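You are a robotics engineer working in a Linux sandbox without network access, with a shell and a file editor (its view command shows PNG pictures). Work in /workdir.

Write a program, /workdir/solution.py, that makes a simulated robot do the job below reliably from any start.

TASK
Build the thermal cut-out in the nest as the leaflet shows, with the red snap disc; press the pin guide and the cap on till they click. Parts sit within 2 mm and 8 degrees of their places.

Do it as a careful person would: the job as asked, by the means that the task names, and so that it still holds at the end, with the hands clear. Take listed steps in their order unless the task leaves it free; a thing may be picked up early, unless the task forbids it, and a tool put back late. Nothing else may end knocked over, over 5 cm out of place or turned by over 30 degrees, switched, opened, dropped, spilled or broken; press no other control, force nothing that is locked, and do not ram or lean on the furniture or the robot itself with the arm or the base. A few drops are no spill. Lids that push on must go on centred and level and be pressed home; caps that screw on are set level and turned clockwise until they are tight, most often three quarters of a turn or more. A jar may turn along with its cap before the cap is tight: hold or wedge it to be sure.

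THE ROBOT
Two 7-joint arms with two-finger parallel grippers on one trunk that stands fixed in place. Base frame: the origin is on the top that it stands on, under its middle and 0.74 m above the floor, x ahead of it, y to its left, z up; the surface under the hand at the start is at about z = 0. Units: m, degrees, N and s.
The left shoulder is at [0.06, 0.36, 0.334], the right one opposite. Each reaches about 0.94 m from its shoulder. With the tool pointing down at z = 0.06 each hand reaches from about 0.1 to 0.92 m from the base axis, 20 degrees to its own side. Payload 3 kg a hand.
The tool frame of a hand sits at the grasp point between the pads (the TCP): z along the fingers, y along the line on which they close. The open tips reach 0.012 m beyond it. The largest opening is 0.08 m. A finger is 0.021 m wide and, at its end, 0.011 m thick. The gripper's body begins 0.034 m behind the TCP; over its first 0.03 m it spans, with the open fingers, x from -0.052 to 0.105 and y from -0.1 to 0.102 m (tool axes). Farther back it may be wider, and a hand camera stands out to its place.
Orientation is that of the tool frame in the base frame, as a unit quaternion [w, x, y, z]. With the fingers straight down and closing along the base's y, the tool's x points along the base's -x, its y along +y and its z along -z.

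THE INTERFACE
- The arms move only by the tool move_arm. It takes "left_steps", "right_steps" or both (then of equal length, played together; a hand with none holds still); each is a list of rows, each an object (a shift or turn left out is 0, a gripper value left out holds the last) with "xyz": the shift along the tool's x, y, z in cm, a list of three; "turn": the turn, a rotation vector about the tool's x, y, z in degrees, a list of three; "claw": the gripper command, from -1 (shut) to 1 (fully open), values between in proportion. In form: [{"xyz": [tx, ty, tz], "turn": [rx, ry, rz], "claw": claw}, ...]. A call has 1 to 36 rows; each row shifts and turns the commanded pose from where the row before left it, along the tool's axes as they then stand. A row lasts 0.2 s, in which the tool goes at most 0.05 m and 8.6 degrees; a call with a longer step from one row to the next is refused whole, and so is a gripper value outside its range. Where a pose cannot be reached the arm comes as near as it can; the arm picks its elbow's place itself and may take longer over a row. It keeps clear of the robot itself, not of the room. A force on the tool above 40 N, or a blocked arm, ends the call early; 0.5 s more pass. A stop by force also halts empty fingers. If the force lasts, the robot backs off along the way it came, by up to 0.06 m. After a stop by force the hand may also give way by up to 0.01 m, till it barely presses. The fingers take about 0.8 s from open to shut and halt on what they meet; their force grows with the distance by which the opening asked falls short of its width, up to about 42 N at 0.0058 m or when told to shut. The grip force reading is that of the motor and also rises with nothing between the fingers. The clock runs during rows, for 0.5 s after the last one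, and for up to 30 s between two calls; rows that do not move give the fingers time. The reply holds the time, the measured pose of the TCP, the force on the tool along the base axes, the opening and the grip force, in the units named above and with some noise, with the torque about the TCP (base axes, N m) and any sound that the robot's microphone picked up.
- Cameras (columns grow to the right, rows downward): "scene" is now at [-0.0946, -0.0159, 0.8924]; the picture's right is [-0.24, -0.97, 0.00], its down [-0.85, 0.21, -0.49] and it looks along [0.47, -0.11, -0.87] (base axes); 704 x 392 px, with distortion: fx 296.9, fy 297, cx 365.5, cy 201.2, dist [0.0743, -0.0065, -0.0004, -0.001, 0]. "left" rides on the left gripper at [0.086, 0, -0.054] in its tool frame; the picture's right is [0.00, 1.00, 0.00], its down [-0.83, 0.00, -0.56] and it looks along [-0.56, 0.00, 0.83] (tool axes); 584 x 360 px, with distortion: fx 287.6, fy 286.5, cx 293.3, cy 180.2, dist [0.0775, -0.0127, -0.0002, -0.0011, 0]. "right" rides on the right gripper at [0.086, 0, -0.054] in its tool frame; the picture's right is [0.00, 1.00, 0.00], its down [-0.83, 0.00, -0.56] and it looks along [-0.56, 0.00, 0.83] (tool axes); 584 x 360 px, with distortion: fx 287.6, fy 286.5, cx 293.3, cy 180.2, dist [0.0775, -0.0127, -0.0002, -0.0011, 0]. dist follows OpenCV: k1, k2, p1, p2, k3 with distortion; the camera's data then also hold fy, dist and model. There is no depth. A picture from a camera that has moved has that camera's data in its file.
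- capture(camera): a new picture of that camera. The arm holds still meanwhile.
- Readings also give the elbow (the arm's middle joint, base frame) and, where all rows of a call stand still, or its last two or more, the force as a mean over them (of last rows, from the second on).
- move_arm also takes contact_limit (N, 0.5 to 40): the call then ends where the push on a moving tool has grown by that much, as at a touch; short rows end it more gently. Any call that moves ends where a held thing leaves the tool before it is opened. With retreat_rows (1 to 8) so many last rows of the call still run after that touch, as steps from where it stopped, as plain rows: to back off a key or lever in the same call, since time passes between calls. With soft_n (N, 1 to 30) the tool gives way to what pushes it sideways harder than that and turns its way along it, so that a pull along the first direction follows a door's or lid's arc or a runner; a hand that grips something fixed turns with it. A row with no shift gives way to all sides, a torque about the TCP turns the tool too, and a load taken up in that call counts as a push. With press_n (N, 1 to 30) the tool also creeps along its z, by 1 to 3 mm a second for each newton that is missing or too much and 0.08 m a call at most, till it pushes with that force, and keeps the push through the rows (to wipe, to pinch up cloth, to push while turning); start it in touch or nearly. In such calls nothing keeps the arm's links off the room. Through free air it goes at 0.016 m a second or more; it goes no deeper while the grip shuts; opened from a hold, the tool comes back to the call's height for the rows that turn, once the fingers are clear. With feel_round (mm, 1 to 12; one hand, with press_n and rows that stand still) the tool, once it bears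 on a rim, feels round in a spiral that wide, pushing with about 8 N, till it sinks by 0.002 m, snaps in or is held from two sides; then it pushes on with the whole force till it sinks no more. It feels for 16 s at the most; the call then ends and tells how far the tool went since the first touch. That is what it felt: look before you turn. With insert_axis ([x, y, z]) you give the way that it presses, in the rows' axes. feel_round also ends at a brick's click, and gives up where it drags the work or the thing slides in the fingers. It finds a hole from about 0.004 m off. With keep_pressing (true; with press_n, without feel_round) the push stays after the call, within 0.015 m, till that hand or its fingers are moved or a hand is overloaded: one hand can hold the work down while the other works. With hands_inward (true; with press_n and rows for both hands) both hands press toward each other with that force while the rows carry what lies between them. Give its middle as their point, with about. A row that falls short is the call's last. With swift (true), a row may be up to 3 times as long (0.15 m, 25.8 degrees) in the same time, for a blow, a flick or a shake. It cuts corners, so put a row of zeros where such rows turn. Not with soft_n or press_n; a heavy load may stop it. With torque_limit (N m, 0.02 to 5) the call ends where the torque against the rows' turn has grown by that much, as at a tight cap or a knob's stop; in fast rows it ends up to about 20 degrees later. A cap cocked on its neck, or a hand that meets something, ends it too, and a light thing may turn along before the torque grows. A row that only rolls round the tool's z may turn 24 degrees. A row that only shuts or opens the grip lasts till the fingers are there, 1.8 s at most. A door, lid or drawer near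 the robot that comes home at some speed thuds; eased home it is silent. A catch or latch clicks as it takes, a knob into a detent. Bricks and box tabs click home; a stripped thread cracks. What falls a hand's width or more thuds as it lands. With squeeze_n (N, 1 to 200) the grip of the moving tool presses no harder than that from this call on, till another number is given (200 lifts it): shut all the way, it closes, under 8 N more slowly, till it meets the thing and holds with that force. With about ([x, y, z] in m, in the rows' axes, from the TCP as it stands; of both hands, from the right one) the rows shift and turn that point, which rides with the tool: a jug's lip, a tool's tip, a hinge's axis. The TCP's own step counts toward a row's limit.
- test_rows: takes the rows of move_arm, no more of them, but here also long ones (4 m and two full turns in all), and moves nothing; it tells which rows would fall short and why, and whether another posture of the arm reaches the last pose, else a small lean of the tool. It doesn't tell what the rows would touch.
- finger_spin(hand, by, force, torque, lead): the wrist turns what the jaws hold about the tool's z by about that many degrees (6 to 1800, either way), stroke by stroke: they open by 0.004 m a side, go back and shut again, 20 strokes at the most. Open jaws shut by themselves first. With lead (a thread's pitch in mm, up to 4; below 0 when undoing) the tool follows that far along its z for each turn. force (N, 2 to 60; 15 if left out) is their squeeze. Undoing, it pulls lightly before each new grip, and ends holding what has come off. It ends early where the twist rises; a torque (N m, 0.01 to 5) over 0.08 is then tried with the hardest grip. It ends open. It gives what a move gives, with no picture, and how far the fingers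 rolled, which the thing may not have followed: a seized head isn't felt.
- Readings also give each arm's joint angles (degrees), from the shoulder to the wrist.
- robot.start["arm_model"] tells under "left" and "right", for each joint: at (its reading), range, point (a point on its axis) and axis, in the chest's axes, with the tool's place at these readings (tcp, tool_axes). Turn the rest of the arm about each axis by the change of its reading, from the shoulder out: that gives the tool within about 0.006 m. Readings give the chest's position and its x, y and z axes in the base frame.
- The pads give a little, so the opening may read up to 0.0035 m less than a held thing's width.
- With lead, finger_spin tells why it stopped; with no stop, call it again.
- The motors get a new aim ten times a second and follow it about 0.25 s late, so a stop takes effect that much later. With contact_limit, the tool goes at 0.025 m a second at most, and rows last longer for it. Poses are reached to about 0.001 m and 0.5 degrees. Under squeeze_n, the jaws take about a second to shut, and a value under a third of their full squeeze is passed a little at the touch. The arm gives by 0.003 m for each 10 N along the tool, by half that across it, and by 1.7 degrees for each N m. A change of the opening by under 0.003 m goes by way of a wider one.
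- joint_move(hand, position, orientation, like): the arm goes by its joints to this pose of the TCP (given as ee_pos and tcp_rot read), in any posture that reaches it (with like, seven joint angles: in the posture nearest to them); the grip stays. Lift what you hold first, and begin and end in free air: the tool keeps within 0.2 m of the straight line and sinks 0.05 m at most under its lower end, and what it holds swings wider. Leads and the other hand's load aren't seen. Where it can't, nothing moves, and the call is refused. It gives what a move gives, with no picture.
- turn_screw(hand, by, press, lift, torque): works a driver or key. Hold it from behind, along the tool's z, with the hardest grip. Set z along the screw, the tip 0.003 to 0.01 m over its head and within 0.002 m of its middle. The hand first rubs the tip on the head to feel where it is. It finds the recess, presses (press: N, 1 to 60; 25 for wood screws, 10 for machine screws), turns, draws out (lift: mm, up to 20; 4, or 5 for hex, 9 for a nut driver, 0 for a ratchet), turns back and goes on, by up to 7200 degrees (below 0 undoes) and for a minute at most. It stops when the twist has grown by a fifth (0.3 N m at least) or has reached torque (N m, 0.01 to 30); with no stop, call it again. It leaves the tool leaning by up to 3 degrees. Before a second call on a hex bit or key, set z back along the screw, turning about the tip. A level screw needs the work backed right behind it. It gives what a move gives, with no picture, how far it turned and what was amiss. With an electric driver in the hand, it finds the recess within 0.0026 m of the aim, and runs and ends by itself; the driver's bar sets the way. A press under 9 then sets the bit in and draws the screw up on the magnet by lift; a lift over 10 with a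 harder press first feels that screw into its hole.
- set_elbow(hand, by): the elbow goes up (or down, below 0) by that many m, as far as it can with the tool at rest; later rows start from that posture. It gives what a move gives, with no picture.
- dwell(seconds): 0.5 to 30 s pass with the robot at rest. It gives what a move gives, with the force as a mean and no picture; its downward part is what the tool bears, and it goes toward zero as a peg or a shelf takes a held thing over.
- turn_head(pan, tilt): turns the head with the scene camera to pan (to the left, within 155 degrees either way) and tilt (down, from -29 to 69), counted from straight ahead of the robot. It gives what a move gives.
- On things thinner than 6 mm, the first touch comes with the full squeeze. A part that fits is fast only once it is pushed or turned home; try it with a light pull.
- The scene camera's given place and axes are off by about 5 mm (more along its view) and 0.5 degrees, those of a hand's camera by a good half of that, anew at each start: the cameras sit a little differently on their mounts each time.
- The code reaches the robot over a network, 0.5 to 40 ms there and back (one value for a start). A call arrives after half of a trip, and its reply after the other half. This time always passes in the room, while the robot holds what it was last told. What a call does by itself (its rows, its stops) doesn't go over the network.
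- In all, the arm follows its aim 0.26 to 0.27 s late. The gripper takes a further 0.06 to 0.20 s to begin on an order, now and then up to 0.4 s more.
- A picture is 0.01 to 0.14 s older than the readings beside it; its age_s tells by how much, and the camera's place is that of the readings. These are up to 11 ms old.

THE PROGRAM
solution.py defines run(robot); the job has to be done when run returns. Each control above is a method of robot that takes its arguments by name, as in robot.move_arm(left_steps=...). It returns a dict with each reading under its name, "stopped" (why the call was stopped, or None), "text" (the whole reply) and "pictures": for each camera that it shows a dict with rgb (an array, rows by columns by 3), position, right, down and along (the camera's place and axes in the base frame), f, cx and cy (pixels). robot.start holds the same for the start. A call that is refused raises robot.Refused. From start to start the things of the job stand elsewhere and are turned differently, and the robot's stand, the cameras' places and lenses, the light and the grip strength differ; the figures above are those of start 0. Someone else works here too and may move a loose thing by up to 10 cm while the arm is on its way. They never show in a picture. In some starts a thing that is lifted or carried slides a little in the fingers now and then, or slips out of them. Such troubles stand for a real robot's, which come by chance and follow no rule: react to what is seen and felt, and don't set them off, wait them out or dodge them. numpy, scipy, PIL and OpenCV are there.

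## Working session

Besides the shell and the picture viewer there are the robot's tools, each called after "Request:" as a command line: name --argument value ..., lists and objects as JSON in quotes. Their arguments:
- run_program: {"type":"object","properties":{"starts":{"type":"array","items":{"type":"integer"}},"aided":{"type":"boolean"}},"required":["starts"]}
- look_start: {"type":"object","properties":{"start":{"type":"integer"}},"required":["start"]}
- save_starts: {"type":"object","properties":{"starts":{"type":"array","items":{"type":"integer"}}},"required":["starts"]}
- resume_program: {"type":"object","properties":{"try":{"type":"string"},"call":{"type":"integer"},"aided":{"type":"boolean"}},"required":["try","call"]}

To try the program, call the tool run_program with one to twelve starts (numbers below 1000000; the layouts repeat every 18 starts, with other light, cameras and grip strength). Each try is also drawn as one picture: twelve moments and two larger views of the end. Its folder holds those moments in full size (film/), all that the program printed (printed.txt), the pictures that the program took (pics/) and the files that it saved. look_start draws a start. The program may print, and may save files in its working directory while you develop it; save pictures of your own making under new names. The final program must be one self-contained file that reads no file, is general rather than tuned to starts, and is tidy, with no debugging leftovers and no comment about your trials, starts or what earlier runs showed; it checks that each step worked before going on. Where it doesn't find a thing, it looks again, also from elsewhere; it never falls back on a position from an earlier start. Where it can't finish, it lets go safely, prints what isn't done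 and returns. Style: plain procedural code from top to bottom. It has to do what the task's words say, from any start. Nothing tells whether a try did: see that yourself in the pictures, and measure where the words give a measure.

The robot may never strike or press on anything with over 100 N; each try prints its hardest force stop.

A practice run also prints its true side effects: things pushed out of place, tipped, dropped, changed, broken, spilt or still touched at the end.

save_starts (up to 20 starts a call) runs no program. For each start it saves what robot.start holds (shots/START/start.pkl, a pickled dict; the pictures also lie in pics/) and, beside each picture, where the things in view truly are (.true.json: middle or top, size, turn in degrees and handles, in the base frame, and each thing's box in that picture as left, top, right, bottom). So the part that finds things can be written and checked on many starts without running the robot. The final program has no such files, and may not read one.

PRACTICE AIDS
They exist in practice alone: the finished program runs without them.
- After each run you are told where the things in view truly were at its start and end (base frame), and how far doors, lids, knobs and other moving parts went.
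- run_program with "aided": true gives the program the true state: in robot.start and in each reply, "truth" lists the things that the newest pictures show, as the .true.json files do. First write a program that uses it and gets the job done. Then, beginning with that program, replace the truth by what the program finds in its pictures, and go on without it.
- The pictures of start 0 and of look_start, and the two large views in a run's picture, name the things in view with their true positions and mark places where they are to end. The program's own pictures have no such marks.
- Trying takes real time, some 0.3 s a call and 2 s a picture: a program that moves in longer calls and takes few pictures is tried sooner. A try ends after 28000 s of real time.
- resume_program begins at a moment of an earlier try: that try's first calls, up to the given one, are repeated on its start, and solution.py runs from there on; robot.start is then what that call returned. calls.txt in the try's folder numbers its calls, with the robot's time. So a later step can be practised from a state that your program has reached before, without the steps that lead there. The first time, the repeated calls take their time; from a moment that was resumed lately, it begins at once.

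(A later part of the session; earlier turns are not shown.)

```bash
cd /workdir; sed -n 300,600p dev/p5_task.py
```

```text
        start, end = holding['origin'][:2, 3], tool_pose(holding['hand'])[:2, 3]
        count = int(np.linalg.norm(end - start) / 120) + 1
        world['mislaid'][holding['kind']] = holding['hand'], np.linspace(start, end, 2 * count + 1)[1::2]
        world['holding'] = None
    return world['holding'] is not None


def release():
    holding, world['holding'] = world['holding'], None
    set_fingers(holding['hand'], holding['width'] + 6)
    raise_by(holding['hand'], 30, 10.0)


def set_down(place):
    """Puts the held part on the table at this place; tells whether the hand is empty then."""
    kind, hand, grip = (world['holding'][key] for key in ('kind', 'hand', 'down'))
    if travel(hand, shifted(place @ grip, (0, 0, 14))) and still_held():
        move(hand, [shifted(place @ grip, (0, 0, -3))], 1.0, contact_limit=2.5)
        note('set down', kind, difference(place @ grip, tool_pose(hand)))
        release()
        world['loose'].insert(0, {'kind': kind, 'pose': place})
    return not still_held()


def put_back():
    """Sets the held part down where it came from, or else on the open table."""
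    holding = world['holding']
    origin = [holding['origin']] if lies_flat(holding['origin']) else []
    if any(set_down(place) for place in origin):
        return
    park(holding['hand'])
    places = free_places({'kind': holding['kind'], 'pose': holding['origin']})
    places = origin + places_for(holding['hand'], holding['down'], places, obstacles())
    if still_held() and not any(set_down(place) for place in places):
        raise Unfinished(f'the {holding["kind"]} cannot be put down')


# ---------------------------------------------------------------- putting a part in

def check_grip():
    """A picture of the held part if it still sits well in the fingers, else None.
    A small slide, and a turn of the bridge about its pin, are allowed for from then on."""
    holding = world['holding']
    kind, view = holding['kind'], look(holding['hand'], blockers(world['built']))
    pose = view['tool'] @ holding['held']
    if kind == 'bridge':
        pose = pose @ frame(yaw=yaw_of(invert(pose) @ locate(view, kind, pose, 1, 18)[0]))
        note('   turned', difference(view['tool'] @ holding['held'], pose)[5])
    sags = np.arange(-2, 12.1, 0.5)
    scores = [edge_score(view, kind, shifted(pose, (0, 0, -sag))) for sag in sags]
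    note('held', kind, 'opening', opening(holding['hand']), 'sag', sags[np.argmax(scores)], max(scores))
    note_truth(kind, pose)
    sag = max(sags[np.argmax(scores)], 0)
    holding['held'] = invert(view['tool']) @ shifted(pose, (0, 0, -sag if sag < 2 else 0))
    return view if still_held() and sag < 2 and max(scores) > 0.28 else None


def lower_into(seat):
    """Lowers the held part onto its seat; tells whether it got there.
    Where the part lands on a rim, it is lifted and tried at the next likeliest spot."""
    holding = world['holding']
    hand, (depth, enough, aim) = holding['hand'], SEATS[holding['kind']][2:]
    line = np.linspace(-2.4, 2.4, 25)
    offsets = np.stack(np.meshgrid(line, line, indexing='ij'), -1)
    chance = (1 + np.square(offsets / (0.75, 0.65)).sum(-1)) ** -3.0
    for _ in range(12):
        nominal = seat @ invert(holding['held'])
        offset = offsets.reshape(-1, 2)[cv2.GaussianBlur(chance, (0, 0), 2).argmax()]
        settle(hand, shifted(nominal @ frame((*offset, 0)), (0, 0, depth + 2.5)))
        height = depth + 2.5
        for limit in (3, 4, 5, 5):
            move(hand, [at_height(world['aim'][hand], nominal[2, 3] + aim)], 1.0, contact_limit=limit)
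            miss = difference(nominal, tool_pose(hand))
            sunk, height = height + miss[2], -miss[2]
            note('lowered', offset, miss, world['reply'][hand + '_wrist_force'])
            if not still_held():
                return False
            if height < max(aim, 0) + 0.6 or sunk < 0.3 or height > depth - 0.5:
                break
        if height < enough or world['clicked']:
            return True
        chance *= 1 - 0.9 * np.exp(-(np.square(offsets - miss[:2]).sum(-1) / 0.6 ** 2) ** 2)
        move(hand, [at_height(world['aim'][hand], nominal[2, 3] + max(depth, height) + 3)], 4.0)
        if check_grip() is None:
            break
    return False


def press_home(hand, kind, seat):
    """Presses on a part with both fingertips, in slow and steady strokes, till it clicks.
    Tells whether it lies at the height of its seat."""
    home = pointing_down(apply(seat, (0, 0, height_of(kind) + TIP)), easy_yaw(hand, seat[:2, 3]))
    set_fingers(hand, 22)
    if not (travel(hand, shifted(home, (0, 0, 22))) and move(hand, [shifted(home, (0, 0, 7))], 3.0, contact_limit=3)):
        return False
    for force in (13, 16, 19):
        settle(hand, shifted(home, (0, 0, 6)), 0.6)
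        move(hand, [shifted(home, (0, 0, -12))], 1.0, contact_limit=force)
        ask('dwell', seconds=1.0)
        height = tool_pose(hand)[2, 3] - home[2, 3]
        note('pressed', kind, hand, force, difference(home, tool_pose(hand)), world['reply'][hand + '_wrist_force'], world['clicked'])
        if world['clicked'] or height > 2.5:
            break
    raise_by(hand, 20, 10.0)
    if world['clicked'] != (height < 2.5):
        raise Unfinished(f'the {kind} has clicked but stands too high' if world['clicked'] else f'the {kind} does not click')
    return height < 2.5


def secure(hand, kind, seat):
    """Presses a part that lies in its seat home, if it is one that clicks on, and looks whether it sits right.
    Tells whether it does; from then on it counts as built in."""
    pressed = False
    if kind in SNAPS_ON:
        # The arm with the longer reach gives more, so its push overshoots less; a hard one springs the guide off.
        hand = max(HANDS, key=lambda hand: np.linalg.norm(seat[:2, 3] - ARM_FEET[hand]))
        make_room_for(hand)
        pressed = press_home(hand, kind, seat)
    set_fingers(hand, 80)
    for _ in range(3 if pressed or kind not in SNAPS_ON else 0):
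        pose, score = locate(look(hand, blockers(world['built'])), kind, seat, 2, 6)
        miss = difference(seat, pose)
        note('placed', kind, pp(pose), miss, score)
        seen = np.linalg.norm(miss[:2]) < 2.2 and abs(miss[5]) < 8 and score > 0.35
        if seen or pressed:
            world['built'].append({'kind': kind, 'pose': pose if seen else seat})
            return True
        raise_by(hand, 30)
    mislay(hand, {'kind': kind, 'pose': seat})
    return False


def refasten_guide():
    """Takes a guide that has sprung off its catch by its ends and pushes it down till it clicks again."""
    grips = [(hand, carrier_of('cap')['pose'] @ pointing_down((0, 0, 4 + TIP), turn)) for hand in HANDS for turn in (90, 270)]
    for hand, grip in sorted(grips, key=lambda entry: strain(*entry)):
        world['clicked'] = world['popped'] = False
        make_room_for(hand)
        set_fingers(hand, 46 + SPARE_OPENING)
        if travel(hand, shifted(grip, (0, 0, 25))):
            settle(hand, shifted(grip, (0, 0, 14)), 0.6)
            if move(hand, [grip], 3.0, contact_limit=3):
                set_fingers(hand, 0)
                move(hand, [shifted(grip, (0, 0, -5))], 1.0, contact_limit=4)
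                ask('dwell', seconds=1.0)
                set_fingers(hand, 46 + SPARE_OPENING)
            raise_by(hand, 30, 10.0)
        note('REFASTENED', hand, world['clicked'], world['popped'])
        if world['clicked'] and not world['popped']:
            return
    raise Unfinished('the guide has sprung off and does not click on again')


def put_in():
    """Takes the held part to its seat and leaves it there; tells whether that could be done with this grip."""
    holding = world['holding']
    hand, kind, carrier = holding['hand'], holding['kind'], carrier_of(holding['kind'])
    above = shifted(carrier['pose'] @ holding['seat'] @ invert(holding['held']), (0, 0, SEATS[kind][2] + 5))
    if not (travel(hand, shifted(above, (0, 0, 9))) and still_held()
            and move(hand, [above], 3.0, contact_limit=3) and still_held()):
        return False
    view = check_grip()
    if view is None:
        return False
    view['blockers'] = blockers(without(world['built'], carrier)) + [(SHAPES[kind], view['tool'] @ holding['held'])]
    pose, score = refine(view, carrier['kind'], carrier['pose'], (0.5, 0.5, 0, 0, 0, 0.5))
    note('carrier', difference(carrier['pose'], pose), score)
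    seat = pose @ holding['seat']
    if not lower_into(seat):
        return False
    release()
    return secure(hand, kind, seat)


# ---------------------------------------------------------------- the job

def still_to_do():
    return ORDER[max(len(world['built']) - 1, 0):]


def search_mislaid(kind):
    """Looks from all sides at the spots where a part may have come to lie, and adds it to the loose ones.
    Tells whether it turned out to sit in its seat."""
    hand, spots = world['mislaid'][kind]
    things = world['built'] + world['loose']
    for spot in spots:
        views = look_round(hand, spot, CHANCE.uniform((-15, -25, 130), (15, 25, 160), (4, 3)))
        for view in views:
            view['blockers'] = blockers(things)
        pose, score = find_fallen(views, kind, spot, things) if len(views) > 1 else (None, 0)
        note('RECOVER', kind, spot, len(views), pose is not None and pp(pose), pose is not None and pose[2, :3], score)
        if score < 0.33:
            continue
        for seat in free_seats(kind):
            miss = np.abs(difference(carrier_of(kind)['pose'] @ seat, pose))
            if (miss < (1.5, 1.5, 2.5 if kind in SNAPS_ON else 1.2, 3, 3, 8 if PERIOD[kind] else 16)).all():
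                seat = carrier_of(kind)['pose'] @ seat
                above = pointing_down(apply(seat, (0, 0, 50)), yaw_of(world['aim'][hand]))
                return travel(hand, above) and secure(hand, kind, seat)
        level = frame((*pose[:2, 3], 0), yaw_of(pose))
        world['loose'].insert(0, {'kind': kind, 'pose': level if lies_flat(pose) else pose})
        world['clutter'] = world['clutter'][np.linalg.norm(world['clutter'] - pose[:2, 3], axis=1) > 50]
        break
    return False


def plan_next(kind):
    """A loose part of this kind and a way to grip it; None if there is none.
    A part that has fallen, or has twice escaped the fingers, is first moved to the open table."""
    for hand in HANDS:
        if twisted(hand):
            park(hand)
    things = [thing for thing in world['loose'] if thing['kind'] == kind]
    flat = [thing for thing in things if lies_flat(thing['pose'])]
    awkward = [thing for thing in things if not lies_flat(thing['pose']) or thing.get('failures', 0) > 1]
    easy = [thing for thing in flat if thing.get('failures', 0) < 2]
    for planner, candidates in ((plan_move_aside, awkward), (plan_grip, flat), (plan_move_aside, easy)):
        for thing in candidates:
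            option = planner(thing)
            if option:
                return thing, option
    note('no plan', kind, len(things))
    return None


def try_to_fit(thing, option):
    """Takes a loose part to its seat, or to the place where it is to wait; tells whether it is built in."""
    hand = option['hand']
    if not pick_up(thing, option):
        thing['failures'] = thing.get('failures', 0) + 1
        world['failed'].append((hand, thing['pose'] @ option['grip']))
    elif 'place' in option:
        set_down(option['place'])
    elif put_in():
        return True
    else:
        world['failed'].append((hand, carrier_of(thing['kind'])['pose'] @ option['seat'] @ option['grip']))
    if still_held():
        put_back()
    return False


def fit_part(kind):
    """Gets one part from the table into its seat. The table is surveyed anew where there is none to take."""
    world['clicked'], surveys = False, 0
    for _ in range(20):
        missing = still_to_do().count(kind) > sum(thing['kind'] == kind for thing in world['loose'])
        if missing and kind in world['mislaid'] and search_mislaid(kind):
            return
        plan = plan_next(kind)
        if plan and try_to_fit(*plan):
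            return
        if not plan:
            if surveys == 3:
                raise Unfinished(f'no {kind} was found within reach')
            world['loose'], surveys = survey(still_to_do() + ['spare disc']), surveys + 1
    raise Unfinished(f'the {kind} could not be fitted')


def let_go():
    """Lowers a part that is still held onto whatever lies below it and opens the fingers."""
    if still_held():
        hand = world['holding']['hand']
        move(hand, [at_height(world['aim'][hand], TIP)], 4.0, contact_limit=3)
        release()


def run(robot):
    world.update(robot=robot, reply=robot.start, table={}, loose=[], built=[], mistaken=[], mislaid={}, failed=[],
                 holding=None, popped=False, leaflet=None, clutter=np.zeros((0, 2)))
    world['aim'] = {hand: tool_pose(hand) for hand in HANDS}
    world['mount'] = {hand: invert(tool_pose(hand)) @ camera_pose(robot.start['pictures'][hand]) for hand in HANDS}
    try:
        for hand in HANDS:
            move(hand, [at_height(world['aim'][hand], max(330, world['aim'][hand][2, 3]))])
        world['built'] = survey(['nest'])
        if not world['built']:
            raise Unfinished('the nest was not found')
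        for hand in HANDS:
            calibrate(hand, world['built'][0])
        for kind in ORDER:
            fit_part(kind)
            if world['popped']:
                refasten_guide()
        print('The cut-out is built.')
    except (Unfinished, robot.Refused) as trouble:
        note('UNFINISHED', trouble)
        let_go()
        print(f'Not done: {trouble}. Still to be fitted: {", ".join(still_to_do())}.')
    for hand in HANDS:
        park(hand)
    note('end')
```

```bash
cd /workdir; cat dev/p1_vision.py dev/p2_find.py
```

```text
# ---------------------------------------------------------------- pictures and edge fitting

def camera_pose(picture):
    pose = frame(1000 * np.asarray(picture['position']))
    pose[:3, :3] = Rotation.from_matrix(np.c_[picture['right'], picture['down'], picture['along']]).as_matrix()
    return pose


def make_view(picture, camera):
    """A picture together with its camera's pose and lens."""
    return {'image': cv2.GaussianBlur(picture['rgb'].astype(np.float32), (0, 0), 0.7), 'camera': camera,
            'focal': np.array([picture['f'], picture.get('fy', picture['f'])]),
            'centre': np.array([picture['cx'], picture['cy']]),
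            'distortion': picture.get('dist', np.zeros(5)), 'blockers': [], 'maps': {}}


def project(view, points, camera=None):
    local = apply(invert(view['camera'] if camera is None else camera), points)
    x, y = (np.clip(local[..., i] / np.maximum(local[..., 2], 1.0), -1.6, 1.6) for i in (0, 1))
    k1, k2, p1, p2, k3 = view['distortion']
    r2 = x * x + y * y
    gain = 1 + r2 * (k1 + r2 * (k2 + r2 * k3))
    bent = np.stack([x * gain + 2 * p1 * x * y + p2 * (r2 + 2 * x * x),
                     y * gain + p1 * (r2 + 2 * y * y) + 2 * p2 * x * y], -1)
    return bent * view['focal'] + view['centre']


def in_picture(view, pixels, border=4):
    size = np.array(view['image'].shape[1::-1])
    return ((pixels >= border) & (pixels < size - 1 - border)).all(-1)


def sample(image, pixels):
    """Interpolated values of an image at a two-dimensional array of places."""
    pixels = pixels.astype(np.float32)
    return cv2.remap(image, pixels[..., 0], pixels[..., 1], cv2.INTER_LINEAR, borderMode=cv2.BORDER_REPLICATE)


def hidden(view, points, blockers):
    """Which points have one of the (shape, pose) pairs between them and the camera."""
    rays = view['camera'][:3, 3] - points
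    rays /= np.linalg.norm(rays, axis=1)[:, None]
    result = np.zeros(len(points), bool)
    for shape, pose in blockers:
        back = invert(pose)
        steps = np.r_[np.arange(0.5, 12, 0.8), np.arange(12, 64, 2.0)]
        result |= inside(shape, apply(back, points)[:, None] + (rays @ pose[:3, :3])[:, None] * steps[:, None]).any(1)
    return result


def behind_fingers(view, points):
    """Which points the camera cannot see because of its own hand's fingers."""
    eye = apply(invert(view['tool']), view['camera'][:3, 3])
    rays = apply(invert(view['tool']), points) - eye
    rays[np.abs(rays) < 1e-6] = 1e-6
    result = np.zeros(points.shape[:-1], bool)
    for low, high in view['fingers']:
        a, b = (low - eye) / rays, (high - eye) / rays
        enter, leave = np.minimum(a, b).max(-1), np.maximum(a, b).min(-1)
        result |= (enter < leave) & (enter < 1)
    return result


def visible_edges(view, kind, pose, stride=1):
    """The visible edge points of a part (in its own frame), their pixels and the edges' normals there."""
    edges = EDGES[kind][::stride]
    points = apply(pose, edges[:, :3])
    pixels = project(view, points)
    keep = in_picture(view, pixels) & ~behind_fingers(view, points)
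    keep[keep] = ~hidden(view, points[keep], [(SHAPES[kind], pose)] + view['blockers'])
    edges, pixels = edges[keep], pixels[keep]
    along = project(view, apply(pose, edges[:, :3] + 0.1 * edges[:, 3:])) - pixels
    along /= np.linalg.norm(along, axis=1)[:, None] + 1e-9
    return edges[:, :3], pixels, np.c_[-along[:, 1], along[:, 0]]


def millimetres_per_pixel(view, pose):
    return np.linalg.norm(view['camera'][:3, 3] - pose[:3, 3]) / view['focal'][0]


def edge_maps(view, blur):
    """How clearly each pixel lies on an edge, for eight directions of the edge's normal."""
    if blur not in view['maps']:
        image = np.log(view['image'] + 20)
        if blur > 1:
            image = cv2.GaussianBlur(image, (0, 0), 0.5 * blur)
        gx, gy = (cv2.Sobel(image, cv2.CV_32F, *order) * blur / 8 for order in ((1, 0), (0, 1)))
        xx, xy, yy = (gx * gx).sum(2), (gx * gy).sum(2), (gy * gy).sum(2)
        across = [np.sqrt(np.maximum(np.cos(a) ** 2 * xx + np.sin(2 * a) * xy + np.sin(a) ** 2 * yy, 0))
                  for a in np.arange(8) * np.pi / 8]
        across = np.array(across, np.float32)
        strength = np.maximum(across - np.roll(across, 4, axis=0), 0)
        view['maps'][blur] = strength / (strength + 0.06)
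    return view['maps'][blur]


def search(view, kind, pose, reach, turn, keep=3):
    """The best matches for a part within a reach and a turn of the given pose, on a grid."""
    scale = millimetres_per_pixel(view, pose)
    blur = int(np.clip(round(1.0 / scale), 1, 3))
    maps, step = edge_maps(view, blur), scale * blur
    line = np.arange(-np.ceil(reach / step), np.ceil(reach / step) + 1) * step
    shifts = np.stack(np.meshgrid(line, line), -1).reshape(-1, 2)
    radius = np.linalg.norm(EDGES[kind][:, :2], axis=1).max()
    turn = min(turn, PERIOD[kind] / 2)
    yaws = np.linspace(-turn, turn, 1 + 2 * int(np.ceil(np.radians(turn) * radius / (1.6 * step))))
    found = []
    for yaw in yaws:
        turned = pose @ frame(yaw=yaw)
        points, pixels, normals = visible_edges(view, kind, turned, 1 + len(EDGES[kind]) // 320)
        if len(points) < 15:
            continue
        points = apply(turned, points)
        slope = np.stack([project(view, points + axis) - pixels for axis in np.eye(3)[:2]])
        places = np.rint(pixels + np.tensordot(shifts, slope, 1)).astype(int)
        direction = np.rint(np.arctan2(normals[:, 1], normals[:, 0]) / (np.pi / 8)).astype(int) % 8
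        scores = maps[direction, places[..., 1].clip(0, maps.shape[1] - 1),
                      places[..., 0].clip(0, maps.shape[2] - 1)].mean(1)
        found.append((scores.max(), yaw, shifted(turned, [*shifts[scores.argmax()], 0])))
    best = []
    for score, yaw, candidate in sorted(found, key=lambda f: -f[0]):
        if len(best) < keep and score > 0.7 * max(f[0] for f in found) and all(abs(wrap(yaw - other, PERIOD[kind])) > 20 for other, _ in best):
            best.append((yaw, candidate))
    return [candidate for _, candidate in best]


def match_edges(view, kind, pose, reach):
    """Pairs the model's visible edge points with the picture's edges within a reach in pixels."""
    points, pixels, normals = visible_edges(view, kind, pose)
    if len(points) == 0:
        return points, pixels, normals, np.zeros(0), np.zeros(0)
    steps = np.arange(-reach - 1, reach + 1.01, 0.25)
    lines = pixels[:, None] + steps[:, None] * normals[:, None]
    along = np.c_[normals[:, 1], -normals[:, 0]][:, None]
    profiles = [sample(view['image'], lines + k * along) for k in (-1, 0, 1)]
    profile = sum(profiles) / 3
    slope = np.linalg.norm(profile[:, 6:] - profile[:, :-6], axis=2)
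    sideways = np.linalg.norm(profiles[2] - profiles[0], axis=2)[:, 3:-3]
    contrast = np.maximum(slope - 0.5 * sideways, 0) / (profile[:, 3:-3].mean(2) + 20)
    peaks = (slope[:, 1:-1] >= slope[:, :-2]) & (slope[:, 1:-1] > slope[:, 2:])
    merit = peaks * np.sqrt(contrast[:, 1:-1]) * np.exp(-0.5 * (steps[4:-4] / (0.6 * reach)) ** 2)
    row, best = np.arange(len(points)), merit.argmax(1) + 1
    before, peak, after = slope[row, best - 1], slope[row, best], slope[row, best + 1]
    offset = steps[best + 3] + 0.25 * np.clip((before - after) / (2 * (before - 2 * peak + after) - 1e-9), -0.5, 0.5)
    weight = (merit.max(1) > 0) * contrast[row, best] ** 2 / (contrast[row, best] ** 2 + 0.08 ** 2)
    return points, pixels + offset[:, None] * normals, normals, weight, offset


def robust_step(residuals, weights, sigmas, so_far, width):
    """One Gauss-Newton step that discounts outliers; sigmas tell how far each unknown may be from its start."""
    size = len(sigmas)
    base = residuals(np.zeros(size))
    slope = np.stack([(residuals(0.01 * axis) - base) / 0.01 for axis in np.eye(size)], 1)
    prior, step = np.diag(1 / np.square(sigmas)), np.zeros(size)
    for _ in range(6):
        trust = weights / (1 + ((base + slope @ step) / width) ** 2)
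        step = -np.linalg.solve(slope.T @ (slope * trust[:, None]) + prior, slope.T @ (trust * base) + prior @ so_far)
    return step


def edge_score(view, kind, pose):
    """The share of a part's visible edges that the picture bears out at this pose."""
    _, _, _, weight, offset = match_edges(view, kind, pose, 2)
    return float(np.sum(weight * np.exp(-0.5 * (offset / 0.8) ** 2)) / max(len(weight), 30))


def refine(view, kind, pose, sigmas=None, reaches=(4, 3, 2, 2)):
    """Fits a part's pose to the picture's edges. By default the part stays level at its height."""
    if sigmas is None:
        sigmas = (20, 20, 0, 0, 0, 20 if PERIOD[kind] else 0)
    free = np.eye(6)[np.flatnonzero(sigmas)]
    total = np.zeros(len(free))
    for reach in reaches:
        points, targets, normals, weights, _ = match_edges(view, kind, pose, reach)
        if weights.sum() < 5:
            break

        def residuals(step):
            return ((project(view, apply(pose @ motion(step @ free), points)) - targets) * normals).sum(1)

        step = robust_step(residuals, weights, free @ sigmas, total, 0.25 * reach)
        pose, total = pose @ motion(step @ free), total + step
    return pose, edge_score(view, kind, pose)


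def locate(view, kind, pose, reach, turn):
    """Pose and score of the best fit of a level part near the given pose."""
    fits = [refine(view, kind, start) for start in search(view, kind, pose, reach, turn)]
    return max(fits, key=lambda fit: fit[1], default=(pose, 0.0))


# ---------------------------------------------------------------- finding things on the table

CELL = 2.0
GRID = np.stack(np.meshgrid(np.arange(-40, 640, CELL), np.arange(-520, 620, CELL), indexing='ij'), -1)
ARM_FEET = {'left': np.array([60.0, 360.0]), 'right': np.array([60.0, -360.0])}
LEAFLET_WIDTH, LEAFLET_HEIGHT, LEAFLET_LEAN = 420.0, 265.0, 0.36


def ring(radius, z, count=12):
    angle = np.arange(count) * 2 * np.pi / count
    return np.c_[radius * np.cos(angle), radius * np.sin(angle), np.full(count, float(z))]


# Points on the upper faces where a part shows its own colour.
COLOUR_SPOTS = {
    'nest': [(x, y, 21) for x in (-45, 45) for y in (-25, 0, 25)],
    'body': [(x, y, 18) for x in (-10, 0, 10) for y in (-16.5, 16.5)],
    'terminal': [(-8.5, -3, 6), (-8.5, 0, 6), (-8.5, 3, 6), (-3, 0, 6), (4, -4, 12), (4, 4, 12), (10, -4, 12), (10, 4, 12)],
    'bridge': [(x, y, 2.9) for x in (-13, -10, 10, 13) for y in (-2, 2)],
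    'guide': [(x, y, 8) for x in (-20, 20) for y in (-8, 8)] + list(ring(10, 8, 4)),
    'disc': ring(12.7, 8), 'spare disc': ring(12.7, 8), 'cap': ring(12, 11.7),
}


def tints(image):
    """Red over green, green over blue and brightness, each as a logarithm."""
    level = np.log(image + 8)
    return np.stack([level[..., 0] - level[..., 1], level[..., 1] - level[..., 2], level.mean(-1)], -1)


def has_colour(kind, tint):
    """Whether tints, taken relative to the table's, suit a kind of part."""
    red, yellow, light = np.moveaxis(tint, -1, 0)
    if kind == 'nest':
        return (red + yellow < -0.09) & (red + yellow > -0.5)
    if kind == 'body':
        return (light > 0.1) & (red + yellow > 0.07) & (red + yellow < 0.45)
    if kind == 'terminal':
        return (yellow > 0.2) & (red < 0.62 * yellow)
    if kind == 'bridge':
        return (yellow > 0.2) & (red > 0.5 * yellow) & (red < 1.6 * yellow)
    if kind == 'disc':
        return (red > 0.35) & (yellow < 0.45 * red)
    if kind == 'spare disc':
        return (red < -0.1) & (yellow < -0.25)
    grey = (np.abs(red) < 0.15) & (np.abs(yellow) < 0.15)
    return grey & (light < -0.15 if kind == 'guide' else light > -0.25)


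def flatten(view, z):
    """The picture laid onto the table's grid at a height, and the cells that it covers."""
    points = np.concatenate([GRID, np.full(GRID.shape[:2] + (1,), float(z))], -1)
    pixels = project(view, points)
    return sample(view['image'], pixels), in_picture(view, pixels, 1) & ~behind_fingers(view, points)


def table_tint(views):
    """The table's tints as one camera sees them."""
    cells = []
    for view in views:
        image, covered = flatten(view, 0)
        cells.append(tints(image[covered & (GRID[..., 0] < 420) & (np.abs(GRID[..., 1]) < 300)]))
    return np.median(np.vstack(cells), 0)


def find_leaflet(views):
    """Pose of the middle of the leaflet's front foot, the long bright step across the table; None if unseen."""
    steps = np.zeros(GRID.shape[:2], np.float32)
    for view in views:
        image, covered = flatten(view, 0)
        light = cv2.blur(tints(image)[..., 2], (3, 3))
        step = np.roll(light, -3, 0) - np.roll(light, 3, 0)
        valid = np.roll(covered, -4, 0) & np.roll(covered, 4, 0) & (GRID[..., 0] > 300) & (GRID[..., 0] < 625)
        steps = np.maximum(steps, valid * np.clip(step / 0.3, 0, 1))
    steps = cv2.blur(steps.astype(np.float32), (1, 3))
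    best = (0.55, None)
    for yaw in np.arange(-25, 25.1, 1.0):
        turned = apply(frame(yaw=yaw), np.dstack([GRID, 0 * steps]))[..., :2]
        cells = (turned - GRID[0, 0]) / CELL
        lines = cv2.remap(steps, *np.moveaxis(cells[..., ::-1].astype(np.float32), -1, 0), cv2.INTER_LINEAR)
        lines = cv2.blur(lines, (int(LEAFLET_WIDTH / CELL), 1), borderType=cv2.BORDER_CONSTANT)
        peak = np.unravel_index(lines.argmax(), lines.shape)
        if lines[peak] > best[0]:
            best = (lines[peak], frame([*turned[peak], 0], yaw))
    return best[1]


def covered_by_fixtures(view, leaflet, points):
    """Which points on the table lie behind the leaflet, an arm's foot or the mast, seen from the camera."""
    eye = view['camera'][:3, 3]
    result = np.zeros(points.shape[:-1], bool)
    for (x, y), radius, height in [(foot, 72, 330) for foot in ARM_FEET.values()] + [((0, 0), 42, 110)]:
        for z in np.arange(0, min(height, eye[2] - 20), 30.0):
            crossing = points[..., :2] + (eye[:2] - points[..., :2]) * z / eye[2]
            result |= np.linalg.norm(crossing - (x, y), axis=-1) < radius
    if leaflet is not None:
        eye, local = apply(invert(leaflet), eye), apply(invert(leaflet), points)
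        depth, eye_depth = local[..., 0] - LEAFLET_LEAN * local[..., 2], eye[0] - LEAFLET_LEAN * eye[2]
        share = np.clip(depth / np.maximum(depth - eye_depth, 1e-6), 0, 1)
        across = local[..., 1] + share * (eye[1] - local[..., 1])
        result |= (depth > -4) & (np.abs(across) < LEAFLET_WIDTH / 2 + 8)
    return result


def roundness(image, radius):
    """For each cell of a flattened picture, how clearly a circle of this radius lies around it."""
    level = np.log(image.mean(2) + 20)
    gx, gy = cv2.Sobel(level, cv2.CV_32F, 0, 1) / 8, cv2.Sobel(level, cv2.CV_32F, 1, 0) / 8
    total = np.zeros(level.shape, np.float32)
    for x, y, _ in ring(1.0, 0, 32):
        strength = np.maximum(np.abs(gx * x + gy * y) - np.abs(gy * x - gx * y), 0)
        shift = -int(round(x * radius / CELL)), -int(round(y * radius / CELL))
        total += np.roll(strength / (strength + 0.03), shift, (0, 1))
    return total / 32


def likely_places(view, kind, image, allowed):
    """Places on the table where the colours, or the round outline, suggest a part of this kind."""
    tint = tints(image) - view['table']
    if kind == 'guide':
        tint[..., 2] = np.log((image.mean(2) + 8) / (cv2.medianBlur(image.mean(2).astype(np.uint8), 45) + 8.0))
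    mask = has_colour(kind, tint).astype(np.float32)
    size = {'nest': 80, 'body': 40, 'guide': 40, 'cap': 30, 'disc': 28, 'spare disc': 28}.get(kind, 20)
    inner = cv2.GaussianBlur(mask, (0, 0), 0.35 * size / CELL)
    if kind == 'cap':
        merit = (roundness(image, 20.4) - 0.2) * (inner > 0.7)
    else:
        merit = inner - cv2.GaussianBlur(mask, (0, 0), size / CELL)
    width = int(size / CELL) | 1
    peaks = allowed & (merit > 0.1) & (merit >= cv2.dilate(merit, np.ones((width, width))))
    if kind in ('terminal', 'bridge'):
        warm = (tint[..., 0] + tint[..., 1] > 0.35).astype(np.float32)
        peaks &= cv2.blur(warm, (21, 21)) < 0.4
    return GRID[peaks][np.argsort(-merit[peaks])][:6 if kind in ('terminal', 'bridge') else 3]


def colour_score(view, kind, pose):
    """The share of a part's visible colour spots that have its colour."""
    spots = apply(pose, COLOUR_SPOTS[kind])
    pixels = project(view, spots)
    seen = in_picture(view, pixels, 1) & ~behind_fingers(view, spots)
    seen &= ~hidden(view, spots + pose[:3, 2] * 0.3, [(SHAPES[kind], pose)] + view['blockers'])
    colours = sample(view['image'], pixels[None])[0][seen]
    fits = has_colour(kind, tints(colours) - view['table'])
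    if kind == 'body' or kind in ('terminal', 'bridge') and fits.any():
        fits |= colours.max(1) > 235
    return float(fits.mean()) if seen.any() else 0.0


def alone_score(view, kind, pose):
    """The share of a line round the part's outline in the picture that shows bare table."""
    outline = cv2.convexHull(project(view, apply(pose, EDGES[kind][:, :3])).astype(np.float32))[:, 0]
    scale = millimetres_per_pixel(view, pose)
    corner = np.floor(outline.min(0) - 10 / scale - 4)
    mask = np.full(np.ceil(outline.max(0) + 10 / scale + 4 - corner).astype(int)[::-1], 1, np.uint8)
    cv2.fillConvexPoly(mask, np.rint(outline - corner).astype(np.int32), 0)
    distance = cv2.distanceTransform(mask, cv2.DIST_L2, 3)
    pixels = np.argwhere(np.abs(distance - 2 / scale - 1.5) < 0.6)[:, ::-1] + corner
    tint = tints(sample(view['image'], pixels[None])[0]) - view['table']
    return float(np.mean((tint[:, 0] < 0.14) & (tint[:, 1] < 0.18)))


def plain_score(view, pose):
    """The share of the cap's face that is free of edges."""
    spots = apply(pose, np.vstack([ring(radius, 11.7, 3 * radius) for radius in (4, 8, 12, 15)]))
    edges = sample(edge_maps(view, 1).max(0), project(view, spots)[None])
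    return float(np.mean(edges < 0.4))


def dome_evidence(view, pose):
    """Above 0 if the red disc has its metal dome on the side that this pose says; its other face is red all over."""
    middle = apply(pose, [[(0, 0, 4)]])
    red = has_colour('disc', tints(sample(view['image'], project(view, middle))) - view['table']).item()
    return pose[:3, 2] @ (view['camera'][:3, 3] - middle.ravel()) * (-1 if red else 1)


def credibility(view, kind, pose, score):
    """The edge score of a part on the table, lessened where colours or surroundings don't suit it."""
    if kind == 'disc' and dome_evidence(view, pose) < 0:
        return 0.0
    score *= min(1.0, 0.25 + colour_score(view, kind, pose)) * min(1.0, 0.15 + alone_score(view, kind, pose))
    return score * plain_score(view, pose) if kind == 'cap' else score


def find_parts(view, kinds, leaflet, near=None, reach=None):
    """The upright parts of these kinds that a picture shows on the table, as (kind, pose, score)."""
    image, covered = flatten(view, 9)
    allowed = cv2.erode(covered.astype(np.uint8), np.ones((11, 11))) > 0
    allowed &= ~covered_by_fixtures(view, leaflet, np.dstack([GRID, 0 * allowed]))
    if near is not None:
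        allowed &= np.linalg.norm(GRID - near[:2, 3], axis=-1) < reach
    found = []
    for kind in kinds:
        for place in likely_places(view, kind, image, allowed):
            pose, score = locate(view, kind, frame([*place, 0]), 24 if kind in ('nest', 'body') else 11, 180)
            whole = in_picture(view, project(view, apply(pose, EDGES[kind][:, :3]))).mean()
            score = credibility(view, kind, pose, score)
            if score > 0.3 and whole > 0.85:
                found.append((kind, pose, score))
    return found


def merge_sightings(sightings, views, leaflet):
    """One entry for each thing, the most credible first. Pictures that should show it and don't count against it."""
    things = []
    for kind, pose, score in sorted(sightings, key=lambda s: -s[2]):
        same = [t for t in things if t['kind'] == kind and apart(t['pose'], pose) < 14]
        if same:
            same[0]['scores'].append(score)
        else:
            things.append({'kind': kind, 'pose': pose, 'scores': [score]})
    for thing in things:
        around = apply(thing['pose'], ring(60 if thing['kind'] == 'nest' else 25, 9))
        chances = sum(bool((in_picture(view, project(view, around)) & ~behind_fingers(view, around)
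                            & ~covered_by_fixtures(view, leaflet, around)).all()) for view in views)
        thing['credit'] = (sum(thing['scores']) + 0.4) / (max(chances, len(thing['scores'])) + 1)
    return sorted(things, key=lambda t: -t['credit'])


def find_clutter(views, leaflet, things):
    """Table cells that hold coloured things which are no parts of this job."""
    coloured, plain = np.zeros((2,) + GRID.shape[:2], bool)
    for view in views:
        image, covered = flatten(view, 10)
        covered &= ~covered_by_fixtures(view, leaflet, np.dstack([GRID, 0 * covered]))
        tint = tints(image) - view['table']
        strong = cv2.morphologyEx((tint[..., 0] + tint[..., 1] > 0.4).astype(np.uint8), cv2.MORPH_OPEN, np.ones((3, 3)))
        coloured |= covered & (strong > 0)
        plain |= covered & (cv2.dilate(strong, np.ones((9, 9))) == 0)
    cells = GRID[::2, ::2][(coloured & ~plain)[::2, ::2]]
    for thing in things:
        radius = np.linalg.norm(EDGES[thing['kind']][:, :2], axis=1).max()
        cells = cells[np.linalg.norm(cells - thing['pose'][:2, 3], axis=1) > radius + 16]
    return cells
```

```bash
cd /workdir; cat dev/p2b_fallen.py dev/notes_dev.py dev/build.sh dev/sum.py dev/endtruth.py dev/rep.py; nproc
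```

```text
# ---------------------------------------------------------------- finding a part that has fallen

TIPS_OVER = ('terminal', 'bridge', 'disc')
CHANCE = np.random.default_rng(0)


def filling(kind):
    """Points spread through the solid of a part."""
    points = CHANCE.uniform(EDGES[kind][:, :3].min(0), EDGES[kind][:, :3].max(0), (20000, 3))
    return points[inside(SHAPES[kind], points)]


FILLING = {kind: filling(kind) for kind in SHAPES}
MIDDLE = {kind: points.mean(0).round() for kind, points in FILLING.items()}


def relief(things):
    """The height of each of the table's cells with these things standing on it."""
    heights = np.zeros(GRID.shape[:2])
    for thing in things:
        near = np.linalg.norm(GRID - thing['pose'][:2, 3], axis=-1) < 70
        for z in np.arange(1.0, 60.0):
            points = apply(invert(thing['pose']), np.c_[GRID[near], np.full(near.sum(), z - 0.5)])
            heights[near] = np.maximum(heights[near], z * inside(SHAPES[thing['kind']], points))
    return heights


def turn_points(turns, points):
    """The points under each of many rotations."""
    return np.swapaxes(turns @ points.T, 1, 2)


def jolted(turns, sizes):
    """The rotations, each turned further at random by about these angles round the base axes."""
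    return Rotation.from_rotvec(CHANCE.normal(size=(len(turns), 3)) * sizes, degrees=True).as_matrix() @ turns


def resting_heights(kind, places, turns, heights):
    """How high a part's middle lies over each place when the part, turned thus, touches the relief."""
    edges = EDGES[kind][::3, :3]
    points = turn_points(turns, (edges if kind in TIPS_OVER else edges[edges[:, 2] < 1]) - MIDDLE[kind])
    cells = np.rint((points[..., :2] + places[:, None] - GRID[0, 0]) / CELL).astype(int)
    cells = cells.clip(0, np.array(heights.shape) - 1)
    return (heights[cells[..., 0], cells[..., 1]] - points[..., 2]).max(1)


def lay_down(kind, places, heights):
    """Rotations in which a part could lie at these places: it tilts till its middle is as low as can be."""
    rolls = CHANCE.choice((0, 0, 90, -90, 180) if kind in TIPS_OVER else (0,), len(places))
    turns = Rotation.from_euler('xz', np.c_[rolls, CHANCE.uniform(0, 360, len(places))], degrees=True).as_matrix()
    lowest = resting_heights(kind, places, turns, heights)
    for size in np.geomspace(15, 2, 30):
        tilted = jolted(turns, (size, size, 0))
        height = resting_heights(kind, places, tilted, heights)
        turns[height < lowest], lowest = tilted[height < lowest], np.minimum(height, lowest)
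    return turns


def pixel_indices(view, points):
    """Row and column of each point, kept within the picture."""
    pixels = np.rint(project(view, points)).astype(int).clip(0, np.array(view['image'].shape[1::-1]) - 1)
    return pixels[..., 1], pixels[..., 0]


def rough_fits(view, mask, kind, middles, turns, blur):
    """For many poses of a part, how well its edges meet the picture's and how much of it lies on its own colour."""
    edges = EDGES[kind][::1 + len(EDGES[kind]) // 130]
    rays = np.einsum('nji,nj->ni', turns, view['camera'][:3, 3] - middles)
    rays /= np.linalg.norm(rays, axis=1)[:, None]
    seen = ~np.any([inside(SHAPES[kind], edges[:, :3] + step * rays[:, None]) for step in (0.7, 4, 9)], 0)
    points = middles[:, None] + turn_points(turns, edges[:, :3] - MIDDLE[kind])
    along = project(view, points + turn_points(turns, edges[:, 3:])) - project(view, points)
    direction = np.rint(np.arctan2(along[..., 0], -along[..., 1]) / (np.pi / 8)).astype(int) % 8
    strength = edge_maps(view, blur)[(direction, *pixel_indices(view, points))]
    colour = mask[pixel_indices(view, middles[:, None] + turn_points(turns, FILLING[kind][:60] - MIDDLE[kind]))]
    return (strength * seen).sum(1) / seen.sum(1), colour.mean(1)


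def find_fallen(views, kind, spot, things):
    """Pose and score of a part that lies anyhow near a spot, on the table or on one of the things.
    Many poses in which it could have come to rest are tried, and the best of them are varied in ever smaller steps."""
    heights = relief(things)
    masks = [has_colour(kind, tints(view['image']) - view['table']).astype(np.float32) for view in views]
    near = np.linalg.norm(GRID - spot, axis=-1) < 95
    middles = np.c_[GRID[near], cv2.blur(heights, (7, 7))[near] + MIDDLE[kind][2]]
    odds = np.mean([cv2.blur(mask, (15, 15))[pixel_indices(view, middles)] for view, mask in zip(views, masks)], 0) ** 4
    places = CHANCE.choice(GRID[near], 6000, p=(odds + 1e-6) / (odds + 1e-6).sum())
    turns = lay_down(kind, places, heights)
    for blur, size in ((4, 2.0), (3, 1.5), (3, 1.0), (2, 0.7), (2, 0.5), (1, 0.3), (1, 0)):
        middles = np.c_[places, resting_heights(kind, places, turns, heights)]
        edge, colour = np.mean([rough_fits(view, mask, kind, middles, turns, blur) for view, mask in zip(views, masks)], 0)
        scores = edge * (0.2 + 0.8 * colour)
        best = np.repeat(np.argsort(-scores)[:100], 20)
        places = places[best] + CHANCE.normal(size=(len(best), 2)) * size
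        turns = jolted(turns[best], 4 * size)
    pose = frame(middles[best[0]] - turns[0] @ MIDDLE[kind])
    pose[:3, :3] = turns[0]
    if kind == 'disc' and sum(dome_evidence(view, pose) for view in views) < 0:
        pose = pose @ motion([0, 0, 8, 180, 0, 0])
    return pose, np.median([edge_score(view, kind, pose) for view in views]) * min(1.0, 0.4 + colour[best[0]])


import pickle, time
np.set_printoptions(precision=2, suppress=True, linewidth=200)
DEV = {'calls': 0, 'views': 0, 't0': time.time()}


def note(*a):
    t = world['reply']['time_s'] if 'reply' in world else 0
    open('log.txt', 'a').write('[%d %.0fs %.0fw] ' % (DEV['calls'], t, time.time() - DEV['t0']) + ' '.join(('%.2f' % x if isinstance(x, float) else str(x)) for x in a) + '\n')


def note_reply(control, arguments, reply):
    DEV['calls'] += 1
    DEV['last'] = reply
    open('replies.txt', 'a').write('%d %s %s\n%s\n' % (DEV['calls'], control, {k: (v if 'steps' not in k else len(v)) for k, v in arguments.items()}, reply['text']))
    if reply.get('stopped') and 'as much as was asked' not in reply['stopped']:
        note('   stopped:', reply['stopped'])
    for key in reply:
        if 'sound' in key or 'hear' in key:
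            note('   sound:', key, reply[key])
    if reply.get('truth'):
        DEV['truth'] = reply['truth']


def note_view(view):
    DEV['views'] += 1
    small = {k: v for k, v in view.items() if k not in ('image', 'maps')}
    small['rgb'] = DEV['last']['pictures'][view['hand']]['rgb']
    small['truth'] = DEV['last'].get('truth')
    pickle.dump(small, open('v%03d.pkl' % DEV['calls'], 'wb'))


def pp(pose):
    return np.r_[pose[:3, 3], yaw_of(pose), np.degrees(np.arccos(np.clip(abs(pose[2, 2]), 0, 1)))].round(2)


def note_test(hand, text, end):
    if 'every row' not in text:
        note('   test', hand, pp(end), text[text.find('short: ') + 7:][:260])


NAMES = {'ceramic body': 'body', 'terminal block': 'terminal', 'contact bridge': 'bridge', 'red snap disc': 'disc', 'blue snap disc': 'spare disc', 'pin guide': 'guide', 'sensing cap': 'cap'}


def note_truth(kind, pose):
    c = apply(pose, [(0, 0, {'body': 11.5, 'terminal': 7.25, 'bridge': 7, 'guide': 6.25, 'disc': 4, 'cap': 6}[kind])])[0]
    ts = [t for t in DEV.get('truth', []) if NAMES.get(t['name']) == kind]
    if ts:
        t = min(ts, key=lambda t: np.linalg.norm(np.array(t['centre']) * 1000 - c))
        note('   truth', kind, pose[:3, :3].T @ (np.array(t['centre']) * 1000 - c), 'tilt', t.get('tilt'), 'yaw', wrap(t['yaw'] - yaw_of(pose), PERIOD[kind] or 1))


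def note_lost(hand):
    raise_by(hand, 80)
    look(hand)
    note('   truth', [(t['name'], t['centre'], t.get('tilt'), t['yaw']) for t in DEV.get('truth', []) if t['name'] in NAMES])
#!/bin/bash
# usage: build.sh part...   (dev build with notes)
cd /workdir/dev; cat "$@" notes_dev.py > ../solution.py; python3 -m py_compile ../solution.py
import sys,glob,re
W=int(sys.argv[2]) if len(sys.argv)>2 else 170
for d in sorted(glob.glob(f'/workdir/runs/{sys.argv[1]}*')):
    try: L=open(d+'/log.txt').read().split('\n')
    except: continue
    print('==',d.split('/')[-1],[l for l in L if l][-1][:40],'| lowers',sum('lowered' in l for l in L),'placed',sum('placed' in l for l in L),'plans',sum('] plan' in l for l in L),'failed tests',sum('  test' in l for l in L))
    for l in L:
        show=any(k in l for k in ('LOST','UNFIN','aside','found again','set down','unfold','RECOV','DROPP','not gripped')) or ('no plan' in l and 'body 0' not in l) or ('sound' in l and 'snap' not in l) or ('stopped' in l and 'left the tool' not in l)
        m=re.search(r'held (\w+) opening \S+ sag (\S+) (\S+)',l)
        if m: show=abs(float(m[2]))>=1.5 or float(m[3])<.36
        m=re.search(r'\] (hover|placed|calibrated) .* (\S+)$',l)
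        if m: show=float(m[2])<.45
        m=re.search(r'\] placed .*\] \[(.*?)\]',l)
        if m:
            v=[float(x) for x in m[1].split()]; show|=max(map(abs,v[:2]))>1.5 or abs(v[5])>4.5
        m=re.search(r'pressed (\d+) \[(.*?)\]',l)
        if m: show=int(m[1])>16 or 'False' in l
        if show: print('  ',re.sub(r'\s+',' ',re.sub(r' \d+s \d+w\]',']',l))[:W])
import sys; sys.path.insert(0,'dev')
from off2 import *
for pat in sys.argv[1:]:
  for d in sorted(glob.glob(f'runs/{pat}*')):
    run=d.split('/')[1]
    n=numbers(run+'/')[-1] if 0 else sorted(int(os.path.basename(f)[1:-4]) for f in glob.glob(d+'/v*.pkl'))[-1]
    v=pickle.load(open(d+'/v%03d.pkl'%n,'rb'))
    print(run,[(t['name'].split()[-1],t['foot_top_z'],t['tilt']) for t in v['truth'] or [] if t['name'] in('sensing cap','pin guide','red snap disc')])
import re,sys
t=open(f'/workdir/runs/{sys.argv[1]}/replies.txt').read()
parts=re.split(r'\n(?=\d+ [a-z_]+ \{)',t)
a,b=int(sys.argv[2]),int(sys.argv[3]); hand=sys.argv[4] if len(sys.argv)>4 else ''
for p in parts:
    L=p.split('\n'); n=int(L[0].split()[0])
    if not a<=n<=b: continue
    d=dict(l.split(': ',1) for l in L[1:] if ': ' in l)
    s=L[0]
    for h in ('left','right'):
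        if h+'_ee_pos' in d and (h==hand or not hand and h in L[0]): s+=' | '+' '.join(d.get(h+k,'') for k in ('_ee_pos','_wrist_force','_opening'))+(' J'+d[h+'_joint angles'] if len(sys.argv)>5 else '')
    print(s,*[l[:200] for l in L[1:] if any(k in l for k in ('stopped','heard','short','refus'))])
2
```

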